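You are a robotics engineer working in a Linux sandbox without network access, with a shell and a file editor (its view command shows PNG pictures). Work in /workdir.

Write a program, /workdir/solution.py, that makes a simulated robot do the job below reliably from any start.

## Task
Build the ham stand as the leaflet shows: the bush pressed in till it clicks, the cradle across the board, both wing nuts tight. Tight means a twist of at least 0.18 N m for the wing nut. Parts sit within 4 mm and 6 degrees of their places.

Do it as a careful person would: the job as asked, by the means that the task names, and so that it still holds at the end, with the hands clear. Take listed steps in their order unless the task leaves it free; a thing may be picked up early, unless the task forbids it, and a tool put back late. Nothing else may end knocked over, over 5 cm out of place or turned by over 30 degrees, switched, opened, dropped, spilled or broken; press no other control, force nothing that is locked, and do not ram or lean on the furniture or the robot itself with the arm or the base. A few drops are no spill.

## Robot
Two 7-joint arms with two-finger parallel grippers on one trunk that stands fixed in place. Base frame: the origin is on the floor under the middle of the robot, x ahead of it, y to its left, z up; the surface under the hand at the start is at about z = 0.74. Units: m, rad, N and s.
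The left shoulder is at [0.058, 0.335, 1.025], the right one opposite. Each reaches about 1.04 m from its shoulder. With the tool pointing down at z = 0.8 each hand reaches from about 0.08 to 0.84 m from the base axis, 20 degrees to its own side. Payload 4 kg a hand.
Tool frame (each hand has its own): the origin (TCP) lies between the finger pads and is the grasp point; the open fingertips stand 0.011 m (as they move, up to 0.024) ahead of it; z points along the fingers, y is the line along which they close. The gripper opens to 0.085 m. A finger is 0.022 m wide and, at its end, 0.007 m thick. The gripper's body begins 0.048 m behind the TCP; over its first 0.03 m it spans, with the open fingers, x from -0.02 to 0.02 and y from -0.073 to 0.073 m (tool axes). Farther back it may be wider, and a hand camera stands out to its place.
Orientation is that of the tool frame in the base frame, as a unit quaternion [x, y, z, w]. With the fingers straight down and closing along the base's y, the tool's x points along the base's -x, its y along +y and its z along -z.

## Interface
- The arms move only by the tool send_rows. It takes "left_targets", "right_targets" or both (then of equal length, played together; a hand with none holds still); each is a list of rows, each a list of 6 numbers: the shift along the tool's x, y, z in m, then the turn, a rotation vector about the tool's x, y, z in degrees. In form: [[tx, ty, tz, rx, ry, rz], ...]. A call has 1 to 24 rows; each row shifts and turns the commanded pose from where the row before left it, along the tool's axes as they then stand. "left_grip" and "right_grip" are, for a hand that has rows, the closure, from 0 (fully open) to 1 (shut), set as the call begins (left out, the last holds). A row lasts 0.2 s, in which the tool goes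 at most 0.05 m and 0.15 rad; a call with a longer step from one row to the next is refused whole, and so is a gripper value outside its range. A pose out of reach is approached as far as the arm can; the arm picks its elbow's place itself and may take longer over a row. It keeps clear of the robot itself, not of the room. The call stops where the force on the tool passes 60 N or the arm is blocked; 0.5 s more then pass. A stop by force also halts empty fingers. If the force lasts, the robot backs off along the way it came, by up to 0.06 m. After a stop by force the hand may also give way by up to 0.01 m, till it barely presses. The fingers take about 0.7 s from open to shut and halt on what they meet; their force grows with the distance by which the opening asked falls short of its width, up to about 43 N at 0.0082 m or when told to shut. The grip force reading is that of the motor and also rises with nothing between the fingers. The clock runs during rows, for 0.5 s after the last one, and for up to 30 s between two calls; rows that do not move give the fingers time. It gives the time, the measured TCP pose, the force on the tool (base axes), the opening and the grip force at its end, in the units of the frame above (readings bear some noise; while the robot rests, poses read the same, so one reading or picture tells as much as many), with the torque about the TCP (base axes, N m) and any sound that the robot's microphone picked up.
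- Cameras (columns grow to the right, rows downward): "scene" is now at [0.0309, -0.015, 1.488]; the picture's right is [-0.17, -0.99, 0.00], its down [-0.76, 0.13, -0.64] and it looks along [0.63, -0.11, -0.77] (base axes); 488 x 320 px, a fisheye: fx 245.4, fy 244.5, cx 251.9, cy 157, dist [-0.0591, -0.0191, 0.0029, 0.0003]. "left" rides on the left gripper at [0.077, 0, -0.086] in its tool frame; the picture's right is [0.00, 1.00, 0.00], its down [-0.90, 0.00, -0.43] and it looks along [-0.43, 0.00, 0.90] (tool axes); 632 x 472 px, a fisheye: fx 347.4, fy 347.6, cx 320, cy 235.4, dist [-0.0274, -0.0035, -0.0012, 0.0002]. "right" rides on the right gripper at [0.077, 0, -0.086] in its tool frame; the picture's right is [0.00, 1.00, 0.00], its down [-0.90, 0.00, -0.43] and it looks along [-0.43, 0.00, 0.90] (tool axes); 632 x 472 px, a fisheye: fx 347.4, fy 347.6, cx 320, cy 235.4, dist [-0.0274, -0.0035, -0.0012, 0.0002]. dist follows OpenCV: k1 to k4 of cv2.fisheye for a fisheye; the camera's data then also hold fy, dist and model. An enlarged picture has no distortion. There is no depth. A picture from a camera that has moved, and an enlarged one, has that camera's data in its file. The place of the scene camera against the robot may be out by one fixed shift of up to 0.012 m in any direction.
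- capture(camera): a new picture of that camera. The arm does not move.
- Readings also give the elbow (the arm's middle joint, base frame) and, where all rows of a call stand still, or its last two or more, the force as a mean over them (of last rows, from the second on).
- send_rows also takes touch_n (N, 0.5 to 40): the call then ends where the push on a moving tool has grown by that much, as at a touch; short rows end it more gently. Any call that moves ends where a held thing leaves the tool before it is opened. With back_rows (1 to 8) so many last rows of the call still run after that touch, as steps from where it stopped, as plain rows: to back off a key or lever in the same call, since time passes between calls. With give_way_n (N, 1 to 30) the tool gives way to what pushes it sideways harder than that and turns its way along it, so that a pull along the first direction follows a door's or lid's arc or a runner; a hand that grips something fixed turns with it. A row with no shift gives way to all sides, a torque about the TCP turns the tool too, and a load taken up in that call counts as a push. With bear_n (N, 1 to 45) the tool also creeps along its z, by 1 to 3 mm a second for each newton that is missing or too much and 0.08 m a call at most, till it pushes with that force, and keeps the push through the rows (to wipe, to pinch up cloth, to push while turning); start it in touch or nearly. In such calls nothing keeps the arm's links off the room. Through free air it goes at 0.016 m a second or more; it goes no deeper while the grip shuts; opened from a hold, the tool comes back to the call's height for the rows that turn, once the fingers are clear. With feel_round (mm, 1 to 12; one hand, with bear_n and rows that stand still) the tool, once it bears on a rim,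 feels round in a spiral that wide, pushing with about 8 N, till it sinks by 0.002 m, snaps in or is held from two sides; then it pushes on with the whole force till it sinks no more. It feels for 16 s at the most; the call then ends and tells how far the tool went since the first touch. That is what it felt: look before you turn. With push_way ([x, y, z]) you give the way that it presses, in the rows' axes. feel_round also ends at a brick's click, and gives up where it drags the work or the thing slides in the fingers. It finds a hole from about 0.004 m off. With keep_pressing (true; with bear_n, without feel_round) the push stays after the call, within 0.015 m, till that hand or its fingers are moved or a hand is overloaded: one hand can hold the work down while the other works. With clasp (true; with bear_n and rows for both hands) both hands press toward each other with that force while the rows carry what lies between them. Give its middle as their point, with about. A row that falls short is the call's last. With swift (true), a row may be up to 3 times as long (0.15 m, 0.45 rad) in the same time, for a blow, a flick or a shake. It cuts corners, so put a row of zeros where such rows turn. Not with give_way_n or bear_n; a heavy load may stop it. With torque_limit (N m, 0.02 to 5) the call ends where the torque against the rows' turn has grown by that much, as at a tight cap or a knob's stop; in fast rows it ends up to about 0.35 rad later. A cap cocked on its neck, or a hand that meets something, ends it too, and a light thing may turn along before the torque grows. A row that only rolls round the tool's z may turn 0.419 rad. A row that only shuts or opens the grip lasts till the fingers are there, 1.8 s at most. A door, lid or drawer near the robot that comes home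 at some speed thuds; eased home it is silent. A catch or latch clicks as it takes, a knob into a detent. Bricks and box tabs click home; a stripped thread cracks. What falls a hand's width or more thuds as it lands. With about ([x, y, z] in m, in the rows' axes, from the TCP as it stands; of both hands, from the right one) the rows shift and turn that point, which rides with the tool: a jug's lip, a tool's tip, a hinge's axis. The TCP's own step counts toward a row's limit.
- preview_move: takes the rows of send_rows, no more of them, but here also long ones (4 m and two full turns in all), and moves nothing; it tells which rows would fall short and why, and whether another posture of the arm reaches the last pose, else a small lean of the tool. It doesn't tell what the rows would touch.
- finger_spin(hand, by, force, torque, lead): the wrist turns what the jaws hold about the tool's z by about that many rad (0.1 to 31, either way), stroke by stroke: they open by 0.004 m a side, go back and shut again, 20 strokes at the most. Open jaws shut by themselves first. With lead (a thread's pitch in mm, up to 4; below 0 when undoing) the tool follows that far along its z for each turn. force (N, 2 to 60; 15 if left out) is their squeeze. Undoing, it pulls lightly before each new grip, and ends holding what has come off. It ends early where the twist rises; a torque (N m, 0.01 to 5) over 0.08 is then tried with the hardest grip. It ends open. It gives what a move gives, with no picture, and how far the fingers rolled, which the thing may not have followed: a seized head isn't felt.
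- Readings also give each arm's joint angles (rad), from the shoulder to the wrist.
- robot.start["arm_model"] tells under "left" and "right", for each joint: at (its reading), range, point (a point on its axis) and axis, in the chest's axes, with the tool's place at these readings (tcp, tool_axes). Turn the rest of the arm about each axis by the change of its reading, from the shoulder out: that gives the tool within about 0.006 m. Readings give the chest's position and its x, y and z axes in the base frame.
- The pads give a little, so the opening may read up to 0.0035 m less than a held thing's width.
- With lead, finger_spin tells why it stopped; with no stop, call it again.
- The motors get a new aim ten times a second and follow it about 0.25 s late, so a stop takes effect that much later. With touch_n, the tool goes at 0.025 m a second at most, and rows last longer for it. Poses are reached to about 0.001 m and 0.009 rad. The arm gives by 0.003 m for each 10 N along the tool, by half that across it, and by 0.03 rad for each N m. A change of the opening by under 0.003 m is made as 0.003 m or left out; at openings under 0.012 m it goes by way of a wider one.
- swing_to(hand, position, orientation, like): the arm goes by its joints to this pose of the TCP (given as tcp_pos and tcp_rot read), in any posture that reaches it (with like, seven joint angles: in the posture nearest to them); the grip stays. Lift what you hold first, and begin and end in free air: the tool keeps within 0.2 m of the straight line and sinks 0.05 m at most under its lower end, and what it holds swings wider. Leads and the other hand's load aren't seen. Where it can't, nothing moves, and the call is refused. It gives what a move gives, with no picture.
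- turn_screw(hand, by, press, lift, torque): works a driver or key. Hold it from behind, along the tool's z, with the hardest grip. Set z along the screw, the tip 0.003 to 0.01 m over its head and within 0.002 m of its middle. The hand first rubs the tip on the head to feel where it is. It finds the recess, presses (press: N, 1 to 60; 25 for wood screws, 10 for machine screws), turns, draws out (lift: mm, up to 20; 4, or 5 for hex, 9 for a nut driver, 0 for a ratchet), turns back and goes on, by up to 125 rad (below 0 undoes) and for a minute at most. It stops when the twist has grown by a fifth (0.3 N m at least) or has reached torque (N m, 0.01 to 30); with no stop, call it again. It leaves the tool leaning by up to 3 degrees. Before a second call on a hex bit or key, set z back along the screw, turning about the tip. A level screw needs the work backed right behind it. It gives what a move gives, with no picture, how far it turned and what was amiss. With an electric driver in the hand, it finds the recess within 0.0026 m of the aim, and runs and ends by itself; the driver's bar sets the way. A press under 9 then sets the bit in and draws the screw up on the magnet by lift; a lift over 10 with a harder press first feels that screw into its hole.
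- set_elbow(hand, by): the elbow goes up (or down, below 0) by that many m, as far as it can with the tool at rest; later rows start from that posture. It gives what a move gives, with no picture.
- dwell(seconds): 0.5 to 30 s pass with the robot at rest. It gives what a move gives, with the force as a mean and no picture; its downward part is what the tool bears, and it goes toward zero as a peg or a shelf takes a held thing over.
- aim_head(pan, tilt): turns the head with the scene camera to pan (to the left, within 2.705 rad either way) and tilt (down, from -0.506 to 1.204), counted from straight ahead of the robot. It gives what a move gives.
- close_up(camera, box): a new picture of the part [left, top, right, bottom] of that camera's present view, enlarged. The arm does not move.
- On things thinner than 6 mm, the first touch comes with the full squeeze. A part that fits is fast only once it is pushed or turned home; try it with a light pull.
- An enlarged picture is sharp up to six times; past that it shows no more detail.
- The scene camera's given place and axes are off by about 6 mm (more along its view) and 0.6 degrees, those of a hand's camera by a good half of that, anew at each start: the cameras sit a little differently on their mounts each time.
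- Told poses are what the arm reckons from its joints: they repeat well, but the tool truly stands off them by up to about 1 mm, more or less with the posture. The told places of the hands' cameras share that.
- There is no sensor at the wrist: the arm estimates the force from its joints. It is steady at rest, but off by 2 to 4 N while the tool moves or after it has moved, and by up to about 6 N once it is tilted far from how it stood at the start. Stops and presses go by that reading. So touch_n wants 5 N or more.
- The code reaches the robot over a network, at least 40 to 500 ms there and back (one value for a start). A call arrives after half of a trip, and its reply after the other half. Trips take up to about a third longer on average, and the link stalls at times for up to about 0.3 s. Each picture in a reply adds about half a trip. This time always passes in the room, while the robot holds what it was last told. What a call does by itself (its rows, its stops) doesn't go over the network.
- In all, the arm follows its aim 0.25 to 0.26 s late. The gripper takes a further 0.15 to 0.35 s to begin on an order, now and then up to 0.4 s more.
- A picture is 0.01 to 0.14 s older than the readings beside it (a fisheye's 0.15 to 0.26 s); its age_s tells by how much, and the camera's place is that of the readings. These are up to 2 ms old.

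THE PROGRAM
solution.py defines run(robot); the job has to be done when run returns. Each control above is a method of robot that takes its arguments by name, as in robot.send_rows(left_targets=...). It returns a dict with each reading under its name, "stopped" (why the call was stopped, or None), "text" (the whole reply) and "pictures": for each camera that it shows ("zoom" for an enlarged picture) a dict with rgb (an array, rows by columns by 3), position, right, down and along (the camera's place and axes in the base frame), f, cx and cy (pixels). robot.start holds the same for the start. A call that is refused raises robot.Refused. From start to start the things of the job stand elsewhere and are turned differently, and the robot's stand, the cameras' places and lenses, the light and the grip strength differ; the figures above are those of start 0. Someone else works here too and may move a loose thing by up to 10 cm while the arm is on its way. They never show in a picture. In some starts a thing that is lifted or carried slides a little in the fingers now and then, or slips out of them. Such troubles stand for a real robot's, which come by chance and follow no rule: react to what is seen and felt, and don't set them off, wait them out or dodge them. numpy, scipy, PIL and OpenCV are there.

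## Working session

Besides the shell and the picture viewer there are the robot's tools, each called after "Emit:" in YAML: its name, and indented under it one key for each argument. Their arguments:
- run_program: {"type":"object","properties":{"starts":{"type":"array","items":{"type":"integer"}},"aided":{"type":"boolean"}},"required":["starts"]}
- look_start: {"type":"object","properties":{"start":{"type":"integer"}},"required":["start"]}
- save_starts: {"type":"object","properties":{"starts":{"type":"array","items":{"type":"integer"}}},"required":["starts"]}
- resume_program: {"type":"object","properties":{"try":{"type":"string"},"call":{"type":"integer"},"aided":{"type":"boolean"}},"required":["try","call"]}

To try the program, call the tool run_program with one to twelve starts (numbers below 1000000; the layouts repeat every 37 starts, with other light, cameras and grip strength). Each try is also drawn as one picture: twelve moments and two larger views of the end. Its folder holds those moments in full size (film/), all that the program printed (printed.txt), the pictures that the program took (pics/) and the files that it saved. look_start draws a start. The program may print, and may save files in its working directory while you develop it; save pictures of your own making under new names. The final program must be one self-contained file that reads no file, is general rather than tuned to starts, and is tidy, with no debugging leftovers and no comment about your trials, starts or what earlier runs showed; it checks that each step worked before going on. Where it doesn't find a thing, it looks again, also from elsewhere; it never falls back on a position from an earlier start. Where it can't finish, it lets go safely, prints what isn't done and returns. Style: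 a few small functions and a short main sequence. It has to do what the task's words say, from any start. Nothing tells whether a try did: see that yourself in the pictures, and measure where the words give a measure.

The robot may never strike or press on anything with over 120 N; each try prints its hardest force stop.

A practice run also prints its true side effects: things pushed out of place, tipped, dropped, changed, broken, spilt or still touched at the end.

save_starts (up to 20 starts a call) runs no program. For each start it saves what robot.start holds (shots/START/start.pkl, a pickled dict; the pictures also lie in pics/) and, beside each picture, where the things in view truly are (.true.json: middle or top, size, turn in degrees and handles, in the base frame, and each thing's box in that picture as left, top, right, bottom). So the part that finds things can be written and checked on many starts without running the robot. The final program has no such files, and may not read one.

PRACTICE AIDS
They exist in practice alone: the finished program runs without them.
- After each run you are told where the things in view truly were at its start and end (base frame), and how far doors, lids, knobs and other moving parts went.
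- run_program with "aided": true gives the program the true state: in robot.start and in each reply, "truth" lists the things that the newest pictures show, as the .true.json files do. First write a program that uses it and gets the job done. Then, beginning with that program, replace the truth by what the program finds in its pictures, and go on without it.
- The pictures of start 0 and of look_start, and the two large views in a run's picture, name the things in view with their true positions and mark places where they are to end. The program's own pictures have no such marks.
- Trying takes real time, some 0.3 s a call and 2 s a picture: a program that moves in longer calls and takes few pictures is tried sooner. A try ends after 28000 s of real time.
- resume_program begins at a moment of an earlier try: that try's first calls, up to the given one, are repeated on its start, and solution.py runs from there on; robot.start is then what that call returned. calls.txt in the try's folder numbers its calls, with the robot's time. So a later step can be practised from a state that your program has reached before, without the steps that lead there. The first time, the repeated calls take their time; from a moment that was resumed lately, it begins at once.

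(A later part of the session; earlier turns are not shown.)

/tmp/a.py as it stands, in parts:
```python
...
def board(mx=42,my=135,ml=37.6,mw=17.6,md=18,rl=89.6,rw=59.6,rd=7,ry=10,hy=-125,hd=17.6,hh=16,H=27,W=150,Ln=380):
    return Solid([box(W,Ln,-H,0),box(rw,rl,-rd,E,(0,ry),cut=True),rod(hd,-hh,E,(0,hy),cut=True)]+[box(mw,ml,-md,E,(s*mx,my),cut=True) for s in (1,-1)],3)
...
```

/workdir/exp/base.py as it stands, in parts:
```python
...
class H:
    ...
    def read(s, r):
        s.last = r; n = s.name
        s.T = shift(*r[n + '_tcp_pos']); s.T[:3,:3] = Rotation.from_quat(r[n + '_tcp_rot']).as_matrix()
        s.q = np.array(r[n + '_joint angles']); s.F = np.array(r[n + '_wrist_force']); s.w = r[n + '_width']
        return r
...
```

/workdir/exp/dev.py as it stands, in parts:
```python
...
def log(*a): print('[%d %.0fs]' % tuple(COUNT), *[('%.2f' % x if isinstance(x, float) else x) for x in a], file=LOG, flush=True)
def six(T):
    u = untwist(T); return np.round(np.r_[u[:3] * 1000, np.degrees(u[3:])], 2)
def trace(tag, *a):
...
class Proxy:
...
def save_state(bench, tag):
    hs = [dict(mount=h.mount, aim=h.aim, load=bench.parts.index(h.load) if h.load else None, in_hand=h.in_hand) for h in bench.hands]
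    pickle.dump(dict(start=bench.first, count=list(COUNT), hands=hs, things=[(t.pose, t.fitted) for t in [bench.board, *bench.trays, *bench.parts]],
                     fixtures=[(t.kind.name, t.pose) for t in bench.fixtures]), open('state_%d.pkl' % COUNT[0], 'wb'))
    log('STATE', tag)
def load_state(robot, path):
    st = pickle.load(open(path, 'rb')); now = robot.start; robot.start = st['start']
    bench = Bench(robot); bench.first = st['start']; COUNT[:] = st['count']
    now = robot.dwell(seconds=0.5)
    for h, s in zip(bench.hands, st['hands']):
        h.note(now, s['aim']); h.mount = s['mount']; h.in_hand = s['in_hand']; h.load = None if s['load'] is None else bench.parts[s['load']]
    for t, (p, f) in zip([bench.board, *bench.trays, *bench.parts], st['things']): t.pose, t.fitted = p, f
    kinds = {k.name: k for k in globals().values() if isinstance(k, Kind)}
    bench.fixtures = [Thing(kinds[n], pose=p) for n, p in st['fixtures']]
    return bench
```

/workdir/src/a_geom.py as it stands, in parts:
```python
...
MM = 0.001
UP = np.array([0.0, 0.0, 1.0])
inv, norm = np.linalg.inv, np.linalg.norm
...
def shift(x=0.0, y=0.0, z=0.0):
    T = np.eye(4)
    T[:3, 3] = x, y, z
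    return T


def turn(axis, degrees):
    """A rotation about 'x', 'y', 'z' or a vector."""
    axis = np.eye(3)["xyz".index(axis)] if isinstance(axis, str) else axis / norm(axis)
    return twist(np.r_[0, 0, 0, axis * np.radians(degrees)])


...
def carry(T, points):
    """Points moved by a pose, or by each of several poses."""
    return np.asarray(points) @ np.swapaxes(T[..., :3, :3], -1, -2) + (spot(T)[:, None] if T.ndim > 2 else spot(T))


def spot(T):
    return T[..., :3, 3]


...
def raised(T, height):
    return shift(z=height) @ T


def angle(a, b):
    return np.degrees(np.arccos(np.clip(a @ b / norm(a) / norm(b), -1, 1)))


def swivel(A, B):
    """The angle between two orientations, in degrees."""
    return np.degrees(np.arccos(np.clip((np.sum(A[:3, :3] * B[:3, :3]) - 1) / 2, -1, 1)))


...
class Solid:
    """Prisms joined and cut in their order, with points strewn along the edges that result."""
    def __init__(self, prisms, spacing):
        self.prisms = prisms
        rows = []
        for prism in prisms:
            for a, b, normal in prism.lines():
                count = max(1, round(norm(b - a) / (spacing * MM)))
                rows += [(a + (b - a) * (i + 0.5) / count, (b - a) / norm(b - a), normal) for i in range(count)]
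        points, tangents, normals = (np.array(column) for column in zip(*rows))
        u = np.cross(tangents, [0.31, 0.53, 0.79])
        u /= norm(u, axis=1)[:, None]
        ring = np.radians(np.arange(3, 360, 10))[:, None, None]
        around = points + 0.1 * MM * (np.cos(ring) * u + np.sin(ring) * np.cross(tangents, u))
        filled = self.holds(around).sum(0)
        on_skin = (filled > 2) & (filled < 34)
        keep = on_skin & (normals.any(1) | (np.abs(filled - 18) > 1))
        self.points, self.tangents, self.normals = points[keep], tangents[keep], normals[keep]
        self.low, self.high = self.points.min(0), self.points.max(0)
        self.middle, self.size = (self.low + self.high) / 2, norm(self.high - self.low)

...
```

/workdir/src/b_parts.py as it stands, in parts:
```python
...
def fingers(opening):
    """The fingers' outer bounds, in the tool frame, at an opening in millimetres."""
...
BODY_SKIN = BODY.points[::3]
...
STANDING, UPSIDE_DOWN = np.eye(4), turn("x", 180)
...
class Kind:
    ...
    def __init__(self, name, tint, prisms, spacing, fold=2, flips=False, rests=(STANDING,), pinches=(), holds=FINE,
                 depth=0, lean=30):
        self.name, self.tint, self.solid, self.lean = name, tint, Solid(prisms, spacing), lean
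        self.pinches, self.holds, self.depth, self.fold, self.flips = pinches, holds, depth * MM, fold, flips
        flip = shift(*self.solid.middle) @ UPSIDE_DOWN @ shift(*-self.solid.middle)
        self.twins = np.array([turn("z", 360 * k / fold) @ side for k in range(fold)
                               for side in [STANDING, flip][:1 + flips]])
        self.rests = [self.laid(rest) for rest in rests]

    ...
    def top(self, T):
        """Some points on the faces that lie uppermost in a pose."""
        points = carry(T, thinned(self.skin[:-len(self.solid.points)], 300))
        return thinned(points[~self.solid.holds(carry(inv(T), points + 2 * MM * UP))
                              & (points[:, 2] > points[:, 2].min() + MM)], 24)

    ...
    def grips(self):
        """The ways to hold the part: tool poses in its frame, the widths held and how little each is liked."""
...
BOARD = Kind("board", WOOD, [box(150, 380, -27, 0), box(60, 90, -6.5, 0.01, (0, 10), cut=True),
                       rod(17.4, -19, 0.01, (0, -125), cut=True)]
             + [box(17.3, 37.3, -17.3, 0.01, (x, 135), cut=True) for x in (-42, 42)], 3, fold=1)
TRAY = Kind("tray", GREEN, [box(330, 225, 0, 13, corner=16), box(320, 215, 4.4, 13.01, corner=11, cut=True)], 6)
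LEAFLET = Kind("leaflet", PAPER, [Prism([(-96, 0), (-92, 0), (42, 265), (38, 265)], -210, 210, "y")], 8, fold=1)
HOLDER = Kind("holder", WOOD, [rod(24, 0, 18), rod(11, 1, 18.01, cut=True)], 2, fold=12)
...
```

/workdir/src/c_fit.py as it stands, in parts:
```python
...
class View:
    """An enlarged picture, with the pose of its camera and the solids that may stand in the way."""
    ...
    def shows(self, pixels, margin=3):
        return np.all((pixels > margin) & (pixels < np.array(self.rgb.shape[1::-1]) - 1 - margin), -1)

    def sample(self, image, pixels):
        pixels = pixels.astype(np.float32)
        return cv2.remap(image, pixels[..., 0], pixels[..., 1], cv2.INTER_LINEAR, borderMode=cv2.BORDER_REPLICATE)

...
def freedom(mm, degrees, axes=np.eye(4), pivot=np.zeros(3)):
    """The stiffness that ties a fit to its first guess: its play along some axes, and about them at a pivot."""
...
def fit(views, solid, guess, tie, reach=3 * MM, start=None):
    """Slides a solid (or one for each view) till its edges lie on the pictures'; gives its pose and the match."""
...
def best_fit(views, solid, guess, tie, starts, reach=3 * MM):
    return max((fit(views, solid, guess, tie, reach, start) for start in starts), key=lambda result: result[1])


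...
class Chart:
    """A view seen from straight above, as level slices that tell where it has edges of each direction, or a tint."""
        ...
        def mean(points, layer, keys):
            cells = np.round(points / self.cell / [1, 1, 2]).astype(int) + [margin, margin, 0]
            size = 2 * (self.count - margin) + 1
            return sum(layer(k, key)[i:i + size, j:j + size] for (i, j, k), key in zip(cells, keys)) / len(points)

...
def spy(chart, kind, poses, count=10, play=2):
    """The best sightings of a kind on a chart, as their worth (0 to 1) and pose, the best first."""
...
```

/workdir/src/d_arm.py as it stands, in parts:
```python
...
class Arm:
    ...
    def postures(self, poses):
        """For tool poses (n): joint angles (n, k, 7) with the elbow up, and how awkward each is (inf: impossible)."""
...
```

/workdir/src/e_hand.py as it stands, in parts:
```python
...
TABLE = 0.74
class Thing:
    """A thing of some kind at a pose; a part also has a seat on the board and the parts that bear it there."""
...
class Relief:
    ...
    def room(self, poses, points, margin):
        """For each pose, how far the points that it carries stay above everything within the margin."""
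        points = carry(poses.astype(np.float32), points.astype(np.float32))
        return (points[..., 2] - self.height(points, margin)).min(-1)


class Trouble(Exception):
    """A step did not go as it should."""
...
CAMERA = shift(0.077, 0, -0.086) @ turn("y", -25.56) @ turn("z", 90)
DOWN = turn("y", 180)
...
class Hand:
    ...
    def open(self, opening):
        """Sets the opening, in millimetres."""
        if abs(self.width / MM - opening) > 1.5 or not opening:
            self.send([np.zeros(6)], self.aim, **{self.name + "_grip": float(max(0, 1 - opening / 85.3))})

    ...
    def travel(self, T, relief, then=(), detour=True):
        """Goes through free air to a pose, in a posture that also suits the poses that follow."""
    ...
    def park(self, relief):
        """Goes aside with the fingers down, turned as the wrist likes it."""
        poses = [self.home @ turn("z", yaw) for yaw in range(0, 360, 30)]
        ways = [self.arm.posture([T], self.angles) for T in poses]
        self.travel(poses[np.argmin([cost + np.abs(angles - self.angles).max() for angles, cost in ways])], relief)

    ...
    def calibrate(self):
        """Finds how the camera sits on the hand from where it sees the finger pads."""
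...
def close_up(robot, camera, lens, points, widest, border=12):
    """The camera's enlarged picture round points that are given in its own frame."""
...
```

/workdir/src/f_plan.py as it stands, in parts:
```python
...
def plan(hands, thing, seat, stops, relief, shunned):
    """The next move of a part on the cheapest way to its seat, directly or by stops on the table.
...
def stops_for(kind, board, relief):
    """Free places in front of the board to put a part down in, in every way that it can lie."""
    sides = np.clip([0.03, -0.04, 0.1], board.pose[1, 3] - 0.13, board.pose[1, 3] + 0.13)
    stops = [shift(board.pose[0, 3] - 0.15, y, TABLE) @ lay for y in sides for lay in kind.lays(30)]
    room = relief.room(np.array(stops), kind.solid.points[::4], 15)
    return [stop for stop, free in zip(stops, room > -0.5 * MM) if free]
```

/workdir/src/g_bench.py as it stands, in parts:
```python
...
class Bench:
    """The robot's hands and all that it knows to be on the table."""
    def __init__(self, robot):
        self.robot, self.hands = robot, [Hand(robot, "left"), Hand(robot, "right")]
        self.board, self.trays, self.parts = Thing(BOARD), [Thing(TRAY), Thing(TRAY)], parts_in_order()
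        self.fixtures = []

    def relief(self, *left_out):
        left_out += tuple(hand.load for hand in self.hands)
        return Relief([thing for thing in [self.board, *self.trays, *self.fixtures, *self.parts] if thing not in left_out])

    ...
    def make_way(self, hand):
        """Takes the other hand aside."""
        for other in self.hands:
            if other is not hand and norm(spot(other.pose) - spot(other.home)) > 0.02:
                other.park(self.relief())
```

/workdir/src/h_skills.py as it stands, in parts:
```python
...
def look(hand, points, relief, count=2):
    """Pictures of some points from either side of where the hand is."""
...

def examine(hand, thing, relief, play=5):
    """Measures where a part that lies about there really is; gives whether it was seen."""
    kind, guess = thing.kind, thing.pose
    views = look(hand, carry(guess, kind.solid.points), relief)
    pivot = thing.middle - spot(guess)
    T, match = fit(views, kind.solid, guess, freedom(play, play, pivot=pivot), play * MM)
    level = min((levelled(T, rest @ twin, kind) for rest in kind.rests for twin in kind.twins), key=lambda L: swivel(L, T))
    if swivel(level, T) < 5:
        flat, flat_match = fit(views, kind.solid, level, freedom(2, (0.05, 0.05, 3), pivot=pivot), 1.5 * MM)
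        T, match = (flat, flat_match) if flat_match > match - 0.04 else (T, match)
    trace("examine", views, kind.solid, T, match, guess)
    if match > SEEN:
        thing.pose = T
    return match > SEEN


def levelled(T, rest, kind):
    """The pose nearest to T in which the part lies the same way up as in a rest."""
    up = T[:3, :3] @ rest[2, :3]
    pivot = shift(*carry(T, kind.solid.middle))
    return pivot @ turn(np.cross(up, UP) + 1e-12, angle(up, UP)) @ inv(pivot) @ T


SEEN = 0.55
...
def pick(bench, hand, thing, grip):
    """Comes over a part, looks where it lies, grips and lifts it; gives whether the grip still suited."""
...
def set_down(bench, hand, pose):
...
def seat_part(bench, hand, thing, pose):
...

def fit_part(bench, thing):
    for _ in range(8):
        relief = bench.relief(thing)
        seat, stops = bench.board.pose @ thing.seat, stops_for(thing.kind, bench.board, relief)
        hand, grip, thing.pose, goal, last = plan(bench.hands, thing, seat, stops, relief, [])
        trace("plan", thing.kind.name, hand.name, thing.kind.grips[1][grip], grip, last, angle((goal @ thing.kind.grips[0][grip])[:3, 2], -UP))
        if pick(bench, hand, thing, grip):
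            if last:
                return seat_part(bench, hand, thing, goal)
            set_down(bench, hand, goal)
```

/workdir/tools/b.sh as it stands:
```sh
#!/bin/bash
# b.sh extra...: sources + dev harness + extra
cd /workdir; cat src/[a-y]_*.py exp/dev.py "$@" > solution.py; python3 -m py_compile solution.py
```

View /workdir/view/a.png

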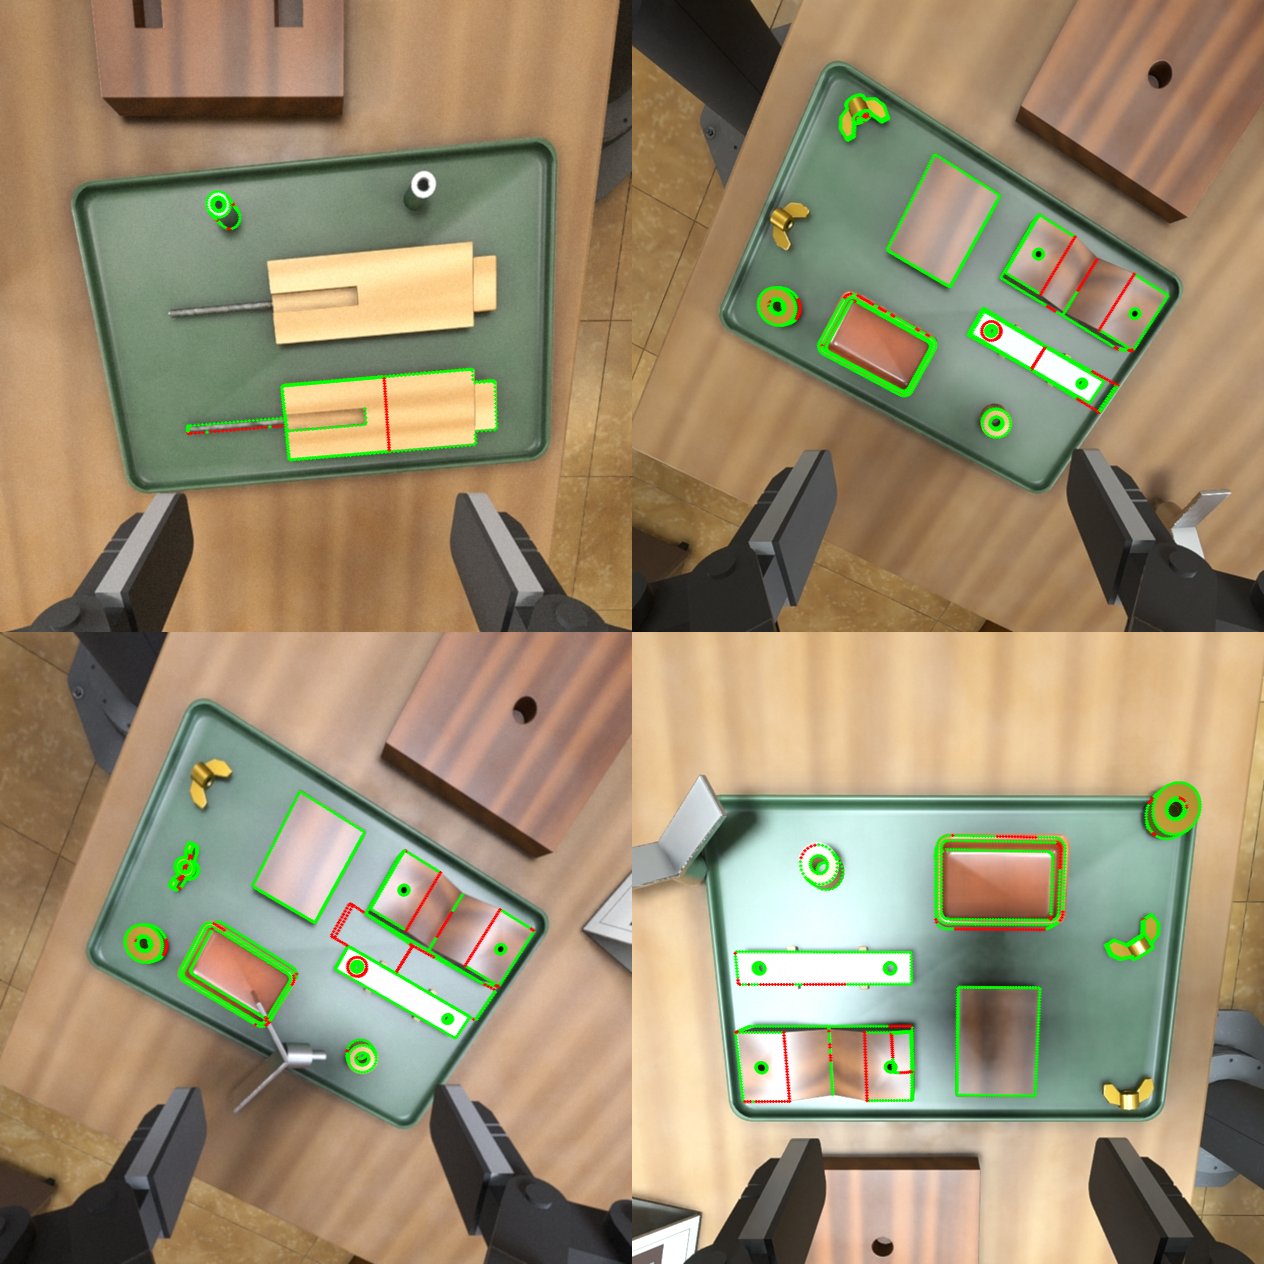

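```bash
cd /workdir && python3 - <<'EOF'
p='src/a_geom.py'; s=open(p).read()
s=s.replace("(np.abs(filled - 18) > 1))","(np.abs(filled - 18) > 3))")
open(p,'w').write(s)
p='src/h_skills.py'; s=open(p).read()
i=s.index('def examine('); j=s.index('def levelled(')
s=s[:i]+'''def measure(views, kind, guess, relief, play):
    """Fits a part that lies about there to some views, level and on the ground where that suits them as well."""
    pivot = guess[:3, :3] @ kind.solid.middle
    T, match = fit(views, kind.solid, guess, freedom(play, play, pivot=pivot), play * MM)
    level = min((levelled(T, rest @ twin, kind) for rest in kind.rests for twin in kind.twins), key=lambda L: swivel(L, T))
    if swivel(level, T) < 6:
        points = carry(level, kind.solid.points)
        gap = points[:, 2].min() - np.median(relief.height(points[points[:, 2] < points[:, 2].min() + 2 * MM]))
        if abs(gap) < 4.5 * MM:
            ray = carry(level, kind.solid.middle) - np.mean([spot(view.pose) for view in views], 0)
            level = shift(*-gap * ray / min(ray[2], -0.5 * norm(ray))) @ level
        tie = freedom((2, 2, 0.5 if abs(gap) < 4.5 * MM else 2), (0.05, 0.05, 3), pivot=pivot)
        flat, flat_match = fit(views, kind.solid, level, tie, 1.5 * MM)
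        T, match = (flat, flat_match) if flat_match > match - 0.05 else (T, match)
    trace("measure", views, kind.solid, T, match, guess)
    return T, match


def examine(hand, thing, relief, play=4):
    """Measures from close by where a part is; gives whether it was about where it was thought to be."""
    views = look(hand, carry(thing.pose, thing.kind.solid.points), relief)
    T, match = measure(views, thing.kind, thing.pose, relief, play)
    if match > SEEN:
        thing.pose = T
    return match > SEEN


'''+s[j:]
i=s.index('def fit_part(')
s=s[:i]+'''def fit_part(bench, thing):
    for _ in range(8):
        relief = bench.relief(thing)
        seat, stops = bench.board.pose @ thing.seat, stops_for(thing.kind, bench.board, relief)
        hand, grip, thing.pose, goal, last = plan(bench.hands, thing, seat, stops, relief, [])
        trace("plan", thing.kind.name, hand.name, thing.kind.grips[1][grip], grip, last, angle((goal @ thing.kind.grips[0][grip])[:3, 2], -UP))
        try:
            picked = pick(bench, hand, thing, grip)
        except Trouble as trouble:
            trace("TROUBLE", trouble)
            where, thing.pose = thing.middle, None
            find_parts(bench, [thing], [where])
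            continue
        if picked:
            if last:
                return seat_part(bench, hand, thing, goal)
            set_down(bench, hand, goal)
'''
open(p,'w').write(s)
EOF
cat > src/i_survey.py <<'EOF'


# ---------------------------------------------------------------- finding things

def square(centre, half):
    return centre + np.array(list(product((-half, half), (-half, half), (0,))))


def head_view(robot, points):
    """The scene camera's enlarged picture round some points."""
    lens = robot.capture(camera="scene")["pictures"]["scene"]
    eye = shift(*lens["position"])
    eye[:3, :3] = Rotation.from_matrix(np.array([lens[axis] for axis in ("right", "down", "along")]).T).as_matrix()
    return View(close_up(robot, "scene", lens, carry(inv(eye), points), 300, 0), eye)


def find_big(robot, kind, places):
    """Looks for a big thing with the scene camera, at one place after another; gives its pose or None."""
    for x, y in places:
        centre = np.array([x, y, TABLE])
        robot.aim_head(pan=float(np.arctan2(y, x) / 2), tilt=0.7 if kind is LEAFLET else 0.85)
        view = head_view(robot, np.vstack([square(centre, 0.3), centre + UP * (0.35 if kind is LEAFLET else 0)]))
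        worth, T = spy(Chart(view, centre, 0.2 + kind.solid.size / 2, 3 * MM), kind, kind.lays(4), 6, 8)[0]
        trace("big", [view], kind.solid, T, worth, T)
        if worth > 0.62:
            ray = carry(T, kind.solid.middle) - spot(view.pose)
            return shift(*ray / ray[2] * (kind.rests[0][2, 3] + TABLE - T[2, 3])) @ levelled(T, STANDING, kind)
    return None


def find_furniture(bench):
    """Finds the board, the trays at its ends and the leaflet behind it."""
    bench.board.pose = find_big(bench.robot, BOARD, [(0.65, 0.07), (0.65, -0.15), (0.65, 0.25), (0.5, 0), (0.8, 0)])
    if bench.board.pose is None:
        raise Trouble("the board is not to be seen")
    x, y = spot(bench.board.pose)[:2]
    for tray, side in zip(bench.trays, (0.33, -0.33)):
        tray.pose = find_big(bench.robot, TRAY, [(x - 0.05, y + side), (x - 0.05, y + 1.4 * side)])
    bench.leaflet.pose = find_big(bench.robot, LEAFLET, [(x + 0.25, y + side) for side in (0, 0.2, -0.2)])


def overlook(bench, centre):
    """Brings the handier camera high over a place; gives the hand, or None where neither gets there."""
    relief, choices = bench.relief(), []
    for hand in bench.hands:
        tilts, rolls = np.array(list(product((0, 12, 24, 36), range(0, 360, 30)))).T
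        poses = np.array([shift(*centre) @ turn(np.cross(centre - hand.arm.shoulder, UP), tilt) @ turn("z", roll) @ DOWN
                          @ shift(z=-0.33) @ turn("y", 13) @ shift(*-spot(CAMERA)) for tilt, roll in zip(tilts, rolls)])
        angles, cost = hand.arm.postures(poses)
        cost = (cost + 0.4 * np.abs(angles - hand.angles).max(2)).min(1) + (tilts / 20) ** 2
        cost[relief.room(poses, np.vstack([fingers(85).points, BODY_SKIN]), 20) < 25 * MM] = np.inf
        choices.append((cost.min(), hand, poses[cost.argmin()]))
    cost, hand, T = min(choices, key=lambda choice: choice[0])
    if not np.isfinite(cost):
        return None
    bench.make_way(hand)
    hand.travel(T, relief)
    hand.open(85)
    return hand


def covered(view, points, things):
    """What share of some points the view shows on top of things that are known already."""
    mask = np.zeros(view.rgb.shape[:2], np.uint8)
    for thing in things:
        pixels = view.pixels(carry(thing.pose, thing.kind.skin))
        mask[tuple(pixels[view.shows(pixels)].astype(int).T[::-1])] = 1
    return view.sample(cv2.dilate(mask, np.ones((3, 3), np.uint8)), view.pixels(points)[None]).mean()


def refit_flat(hand, thing, view):
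    """Betters the pose of the board or a tray from a wide view."""
    starts = [shift(x * MM, y * MM) @ thing.pose for x, y in product((-12, -4, 4, 12), repeat=2)]
    T, match = best_fit([view], thing.kind.solid, thing.pose, freedom((12, 12, 0.5), (0.05, 0.05, 2)), starts, 6 * MM)
    trace("flat", [view], thing.kind.solid, T, match, thing.pose)
    return T if match > SEEN else thing.pose


def survey(bench, hand, centre, wanted):
    """Looks for the wanted things round a place, the big ones first, and makes sure of each in a closer picture."""
    view = hand.view(square(centre, 0.2), widest=420)
    for tray in bench.trays:
        if tray.pose is not None and norm(spot(tray.pose) - centre) < 0.05:
            tray.pose = refit_flat(hand, tray, view)
    chart = Chart(view, centre, 0.27, 1.2 * MM)
    on_board = norm((carry(inv(bench.board.pose), centre) / [0.22, 0.3, 1])[:2]) < 1
    for kind in sorted({thing.kind for thing in wanted}, key=lambda kind: -kind.solid.size):
        lays = [raised(T, height * MM) for T in kind.lays(np.clip(0.4 / kind.solid.size, 3, 15))
                for height in (6, 27)[:1 + on_board]]
        doubts = 0
        for worth, guess in spy(chart, kind, lays, play=4):
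            missing = [thing for thing in wanted if thing.kind is kind and thing.pose is None]
            known = [thing for thing in bench.parts + [bench.holder] if thing.pose is not None]
            if not missing or worth < 0.5 or doubts == 3:
                break
            if covered(view, kind.top(guess), known) < 0.4:
                close = hand.view(carry(guess, kind.solid.points), known)
                T, match = measure([close], kind, guess, bench.relief(), 3)
                if match > kind.sure:
                    missing[0].pose = T
                else:
                    doubts += 1


def find_parts(bench, wanted, places):
    """Looks for things at some places, and then all over the table, the nearest places first."""
    middle = spot(bench.board.pose)
    grid = [middle + [x, y, 0] for x, y in product((-0.15, 0.02, 0.19), np.arange(-0.6, 0.7, 0.2))]
    grid.sort(key=lambda point: min(norm(point - place) for place in places[-1:]))
    for place in places + grid:
        if all(thing.pose is not None for thing in wanted if thing.seat is not None):
            return
        centre = np.r_[place[:2], TABLE]
        hand = overlook(bench, centre)
        if hand:
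            survey(bench, hand, centre, [thing for thing in wanted if thing.pose is None])
EOF
python3 - <<'EOF'
p='/workdir/src/g_bench.py'; s=open(p).read()
s=s.replace("self.fixtures = []","self.leaflet, self.holder = Thing(LEAFLET), Thing(HOLDER)")
s=s.replace("[self.board, *self.trays, *self.fixtures, *self.parts] if thing not in left_out]","self.things if thing not in left_out]")
s=s.replace("self.leaflet, self.holder = Thing(LEAFLET), Thing(HOLDER)","self.leaflet, self.holder = Thing(LEAFLET), Thing(HOLDER)\n        self.things = [self.board, *self.trays, self.leaflet, self.holder, *self.parts]")
open(p,'w').write(s)
p='/workdir/src/b_parts.py'; s=open(p).read()
s=s.replace("depth=0, lean=30):","depth=0, lean=30, sure=0.6):").replace("self.name, self.tint, self.solid, self.lean = name, tint, Solid(prisms, spacing), lean","self.name, self.tint, self.solid, self.lean, self.sure = name, tint, Solid(prisms, spacing), lean, sure")
open(p,'w').write(s)
p='/workdir/exp/dev.py'; s=open(p).read()
s=s.replace("for t in [bench.board, *bench.trays, *bench.parts]],\n                     fixtures=[(t.kind.name, t.pose) for t in bench.fixtures])","for t in bench.things])")
s=s.replace("zip([bench.board, *bench.trays, *bench.parts], st['things'])","zip(bench.things, st['things'])")
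s=s.replace("""    kinds = {k.name: k for k in globals().values() if isinstance(k, Kind)}
    bench.fixtures = [Thing(kinds[n], pose=p) for n, p in st['fixtures']]
""","")
open(p,'w').write(s)
EOF
cat > exp/r1.py <<'EOF'
RESUME = None
def screw_on(bench, hand, seat):
    save_state(bench, 'nut on stud'); raise Trouble('stop here')
def run(robot):
    robot = Proxy(robot)
    try:
        if RESUME: bench = load_state(robot, RESUME)
        else:
            bench = Bench(robot); bench.first = robot.start
            for hand in bench.hands:
                hand.park(bench.relief()); log('cal', hand.calibrate(), six(inv(CAMERA) @ hand.mount))
            find_furniture(bench)
            find_parts(bench, bench.parts + [bench.holder], [spot(t.pose) for t in bench.trays if t.pose is not None])
        for thing in bench.parts:
            if not thing.fitted:
                save_state(bench, thing.kind.name)
                fit_part(bench, thing)
    except Exception:
        log(traceback.format_exc())
EOF
tools/b.sh exp/r1.py
```

```text
(no output)
```

Emit:
run_program:
  starts: [3]
  aided: true

```text
start 3: the program ran to its end; ended at 195 s after 172 calls; force stops 0; side effects: none; picture: runs/011_start3/film.png
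truly, at the start (base frame, m): ham stand board middle [0.675, 0.02, 0.753], turned -90.0 degrees; upright middle [0.626, 0.418, 0.752], turned -93.0 degrees; spacer sleeve middle [0.554, 0.273, 0.759], turned -93.0 degrees; upright middle [0.622, 0.332, 0.752], turned -93.0 degrees; spacer sleeve middle [0.684, 0.267, 0.759], turned -93.0 degrees; brace panel middle [0.603, -0.275, 0.758], turned 116.0 degrees; hoof saddle middle [0.723, -0.259, 0.757], turned -90.0 degrees; clamp bar middle [0.723, -0.327, 0.756], turned -90.0 degrees; hip cradle middle [0.723, -0.393, 0.783], turned -90.0 degrees; drip dish middle [0.603, -0.383, 0.754], turned 0.0 degrees; wing nut middle [0.52, -0.256, 0.754], turned -90.0 degrees; wing nut middle [0.522, -0.309, 0.751], turned 12.0 degrees; swivel bush middle [0.497, -0.363, 0.755], turned 63.0 degrees; green spares tray middle [0.638, -0.325, 0.751], turned -90.0 degrees; green parts tray middle [0.628, 0.354, 0.746], turned -93.0 degrees; ham stand leaflet middle [0.96, 0.025, 0.873], turned -96.0 degrees
truly, at the end (base frame, m): ham stand board middle [0.675, 0.02, 0.753], turned -90.0 degrees; upright middle [0.626, 0.418, 0.752], turned -93.0 degrees; spacer sleeve middle [0.554, 0.273, 0.759], turned -93.0 degrees; upright middle [0.622, 0.332, 0.752], turned -93.0 degrees; spacer sleeve middle [0.684, 0.267, 0.759], turned -93.0 degrees; brace panel middle [0.623, -0.278, 0.758], turned 168.0 degrees; hoof saddle middle [0.742, -0.256, 0.757], turned -87.0 degrees; clamp bar middle [0.746, -0.324, 0.756], turned -87.0 degrees; hip cradle middle [0.75, -0.39, 0.783], turned -87.0 degrees; drip dish middle [0.675, 0.029, 0.771], turned 90.0 degrees; wing nut middle [0.539, -0.265, 0.754], turned -87.0 degrees; wing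 nut middle [0.542, -0.318, 0.751], turned 16.0 degrees; swivel bush middle [0.675, -0.105, 0.765], turned -23.0 degrees; green spares tray middle [0.661, -0.327, 0.751], turned -87.0 degrees; ham stand leaflet middle [0.96, 0.025, 0.873], turned -96.0 degrees; green parts tray middle [0.628, 0.354, 0.746], turned -93.0 degrees
```

```bash
cd /workdir; cat $(ls -d runs/* | tail -1)/log.txt | cut -c1-220
```

```text
[7 9s] cal 0.9839036 [-0.27  2.41  2.46  0.4   0.19  0.07]
[14 17s] cal 0.9968455 [-0.63  2.91 -1.43 -0.1  -0.08 -0.48]
[17 18s] v001 big board match 0.87 moved [0. 0. 0.] [ 0.  0. -0.] at [667.4  14.2 779.7]
[20 20s] v002 big tray match 0.71 moved [0. 0. 0.] [ 0. -0. -0.] at [628.4 347.2 737.1]
[23 22s] v003 big tray match 0.65 moved [0. 0. 0.] [-0.  0. -0.] at [ 628.2 -327.1  754.5]
[26 24s] v004 big leaflet match 0.94 moved [0. 0. 0.] [-0. -0.  0.] at [945.2  17.9 754. ]
[30 30s] v005 flat tray match 0.73 moved [-0.19  9.94 -3.51] [-0.06 -0.11 -1.64] at [625.6 355.7 736.5]
[32 34s] v006 measure upright match 0.96 moved [-0.12 -0.92  1.32] [-5.56  0.2   0.3 ] at [509.8 424.5 753.5]
[34 35s] v007 measure upright match 0.91 moved [-0.09  0.49  0.16] [ 0.7  -0.2   0.18] at [505.7 338.  754. ]
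[36 41s] v008 measure bar match 0.56 moved [ -1.81  -5.14 -10.6 ] [-5.77  5.49  0.41] at [660.2 229.  750. ]
[38 42s] v009 measure bar match 0.56 moved [1.68 0.81 3.56] [-5.6   8.55  2.42] at [415.4 250.  752.5]
[40 44s] v010 measure bar match 0.56 moved [-2.03 -4.75 -9.43] [-4.68  6.68 -0.06] at [645.9 231.6 756. ]
[42 46s] v011 measure brace match 0.66 moved [1.29 0.11 3.24] [-2.69 -2.8   2.08] at [643.7 235.8 752.3]
[44 49s] v012 measure holder match 0.31 moved [-0.27 -4.63 -1.28] [ 2.13 -4.23 -0.66] at [415.4 332.2 739.9]
[46 51s] v013 measure sleeve match 0.90 moved [-1.25 -0.43 -3.35] [1.26 0.66 1.16] at [553.5 273.9 745.4]
[48 52s] v014 measure sleeve match 0.60 moved [-1.95 -0.36 -1.73] [-2.86 -0.07 -1.18] at [395.  278.2 714. ]
[50 53s] v015 measure sleeve match 0.79 moved [2.67 1.16 5.07] [-0.38  0.18  0.39] at [429.7 312.5 768.3]
[55 62s] v016 flat tray match 0.80 moved [-0.02  6.72 -3.22] [ 0.06  0.02 -0.16] at [ 640.  -326.3  736.8]
[57 67s] v017 measure cradle match 0.83 moved [-0.54 -0.09 -1.16] [-0.51  0.41 -0.31] at [ 723.2 -393.3  742.3]
[59 68s] v018 measure saddle match 0.81 moved [-0.76  0.84 -0.17] [2.72 2.07 0.09] at [ 723.2 -258.4  742.6]
[61 70s] v019 measure bar match 1.00 moved [-0.61 -0.02  3.04] [-0.    4.51  0.01] at [ 723.5 -326.9  749.6]
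[63 72s] v020 measure dish match 0.71 moved [-0.51 -1.26 -0.02] [-4.31 -0.53 -0.07] at [ 601.4 -383.8  739.6]
[65 74s] v021 measure bush match 0.92 moved [1.51 0.45 4.63] [-1.1   0.38 -1.47] at [ 497.1 -362.7  746.7]
[67 76s] v022 measure wing nut match 0.85 moved [-0.83  0.33 -1.57] [ 0.75  1.38 -0.32] at [ 515.7 -297.6  743.7]
[69 77s] v023 measure wing nut match 0.91 moved [-0.38  0.37 -0.53] [ 1.61  0.89 -0.43] at [ 518.5 -255.2  740.9]
[71 79s] v024 measure holder match 0.29 moved [-0.44 -0.41  2.82] [ 8.08 -4.93  1.49] at [ 675.6 -100.6  747.4]
[71 79s] STATE dish
[71 79s] plan dish right 56 185 True 15.00
[79 91s] v025 measure dish match 0.15 moved [-1.04 -2.63 -2.41] [10.37  2.04  0.54] at [ 600.  -384.6  737.3]
[79 91s] TROUBLE the dish is not where it was
[85 97s] v026 measure dish match 0.73 moved [-0.31 -0.29  9.58] [-5.94  2.62 -0.28] at [ 652.8 -394.8  747. ]
[85 97s] plan dish right 56 137 True 15.00
[93 105s] v027 measure dish match 0.63 moved [-1.77 -0.45 -4.39] [ 5.64 -3.07  0.8 ] at [ 651.6 -394.3  742.5]
[102 117s] v028 load dish match 0.59 moved [-0.18  0.21  0.82] [-0.97  0.05 -0.17] at [678.4  24.2 787.6]
[108 122s] v029 board board match 1.00 moved [-3.68  5.55 -0.42] [-0.01 -0.06 -0.09] at [674.7  19.7 766.6]
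[111 126s] peck 0 0 0.88 [-3.7 -0.1  2.7] None
[112 126s] down 0.88 [-3.7  0.2  2.7] None
[120 134s] v030 measure dish match 0.62 moved [ 0.29  1.53 -0.43] [ 0.36  0.11 -0.29] at [675.   30.9 760.5]
[120 134s] seated dish [ 0.33  1.14  0.45  0.03  0.11 -0.45]
[120 134s] STATE bush
[120 134s] plan bush right 30 292 True 0.06
[128 143s] v031 measure bush match 0.23 moved [-3.99  5.38  5.72] [ 5.58 20.43  1.18] at [ 489.1 -356.2  753.2]
[128 143s] TROUBLE the bush is not where it was
[134 150s] v032 measure bush match 0.98 moved [-0.03  0.22 -4.79] [ 1.66  3.93 -0.02] at [ 522.1 -372.1  745.6]
[134 150s] plan bush right 30 292 True 0.06
[142 157s] v033 measure bush match 0.94 moved [-0.01 -0.81 -1.44] [-0.01  0.    0.76] at [ 522.1 -372.9  744.1]
[150 171s] v034 load bush match 0.95 moved [-0.24  0.31  1.07] [0.07 0.39 0.  ] at [ 674.7 -105.3  787.2]
[156 176s] v035 board board match 0.92 moved [-0.61  0.65  0.01] [-0.17  0.14 -0.33] at [674.2  20.4 766.6]
[159 180s] peck 0 0 5.23 [-0.8  1.1 -1. ] None
[160 182s] down 2.23 [-1.6  0.   3. ] stopped in row 5 (right hand): the force on the tool changed by as much as was asked; the commanded pose now lies on the row's line, as far along as the tool got
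[161 183s] press 2.23 [-2.7 -0.7  5.6] None clock: 182.7
left_tcp_pos: [0.4201, 0.4305, 1.0848]
left_tcp_rot: [0.866, -0.5, 0.0, -0.001]
left_wrist_force: [1.8, 0.6, 1.1]
left_moment: [-0.03, 0.32, 0.11]
left_width: 0.0853
left_finger_force: 0.
[162 184s] press 2.13 [-4.2 -1.1  9.7] None clock: 183.7
left_tcp_pos: [0.42, 0.4305, 1.0848]
left_tcp_rot: [0.866, -0.5, 0.0, -0.001]
left_wrist_force: [1.8, 0.6, 1.1]
left_moment: [0.0, 0.29, 0.14]
left_width: 0.0853
left_finger_force: 0.1
le
[163 185s] press 2.03 [-5.5 -1.8 12.8] None clock: 184.7
left_tcp_pos: [0.4199, 0.4304, 1.0849]
left_tcp_rot: [0.866, -0.5, 0.0, -0.001]
left_wrist_force: [1.8, 0.5, 1.0]
left_moment: [0.0, 0.29, 0.15]
left_width: 0.0853
left_finger_force: 0.1

[164 186s] press 1.93 [-6.5 -1.2 15.4] None clock: 185.6
left_tcp_pos: [0.4198, 0.4305, 1.0849]
left_tcp_rot: [0.866, -0.5, 0.0, -0.001]
left_wrist_force: [1.8, 0.6, 1.0]
left_moment: [-0.03, 0.31, 0.14]
left_width: 0.0853
left_finger_force: 0.
[165 187s]    SOUND ['heard: snap']
[165 187s] press 1.03 [-8.3 -2.  16.2] None clock: 186.6
left_tcp_pos: [0.4197, 0.4304, 1.0849]
left_tcp_rot: [0.866, -0.5, 0.0, -0.001]
left_wrist_force: [1.8, 0.6, 1.1]
left_moment: [-0.02, 0.31, 0.14]
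left_width: 0.0853
left_finger_force: 0.
[166 188s] press 0.84 [-9.2 -2.3 18.8] None clock: 187.6
left_tcp_pos: [0.4196, 0.4304, 1.085]
left_tcp_rot: [0.866, -0.5, 0.0, -0.001]
left_wrist_force: [1.7, 0.5, 1.0]
left_moment: [0.0, 0.3, 0.13]
left_width: 0.0853
left_finger_force: 0.0
le
[167 189s] press -1.36 [-7.8 -1.8 18. ] None clock: 188.6
left_tcp_pos: [0.4197, 0.4304, 1.085]
left_tcp_rot: [0.866, -0.5, 0.0, -0.001]
left_wrist_force: [1.8, 0.6, 1.0]
left_moment: [-0.02, 0.3, 0.14]
left_width: 0.0853
left_finger_force: 0.0

[168 190s] press -1.96 [-9.3 -2.5 20.6] None clock: 189.5
left_tcp_pos: [0.4196, 0.4304, 1.085]
left_tcp_rot: [0.866, -0.5, 0.0, -0.001]
left_wrist_force: [1.7, 0.6, 1.1]
left_moment: [0.01, 0.3, 0.13]
left_width: 0.0853
left_finger_force: 0.1
l
[169 190s] press -2.06 [-10.2  -3.1  23.5] None clock: 190.5
left_tcp_pos: [0.4195, 0.4304, 1.0851]
left_tcp_rot: [0.866, -0.5, 0.0, -0.001]
left_wrist_force: [1.7, 0.6, 1.0]
left_moment: [-0.02, 0.28, 0.14]
left_width: 0.0853
left_finger_force: 0.
[172 195s] Traceback (most recent call last):
  File "solution.py", line 1337, in run
    fit_part(bench, thing)
    ~~~~~~~~^^^^^^^^^^^^^^
  File "solution.py", line 1152, in fit_part
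    return seat_part(bench, hand, thing, goal)
  File "solution.py", line 1128, in seat_part
    release(hand)
    ~~~~~~~^^^^^^
  File "solution.py", line 1032, in release
    hand.go(backed(hand.aim, STANDOFF), pace=15 * MM)
    ~~~~~~~^^^^^^^^^^^^^^^^^^^^^^^^^^^^^^^^^^^^^^^^^^
  File "solution.py", line 690, in go
    raise Trouble(f"the {self.name} arm was held up")
<run_path>.Trouble: the right arm was held up
```

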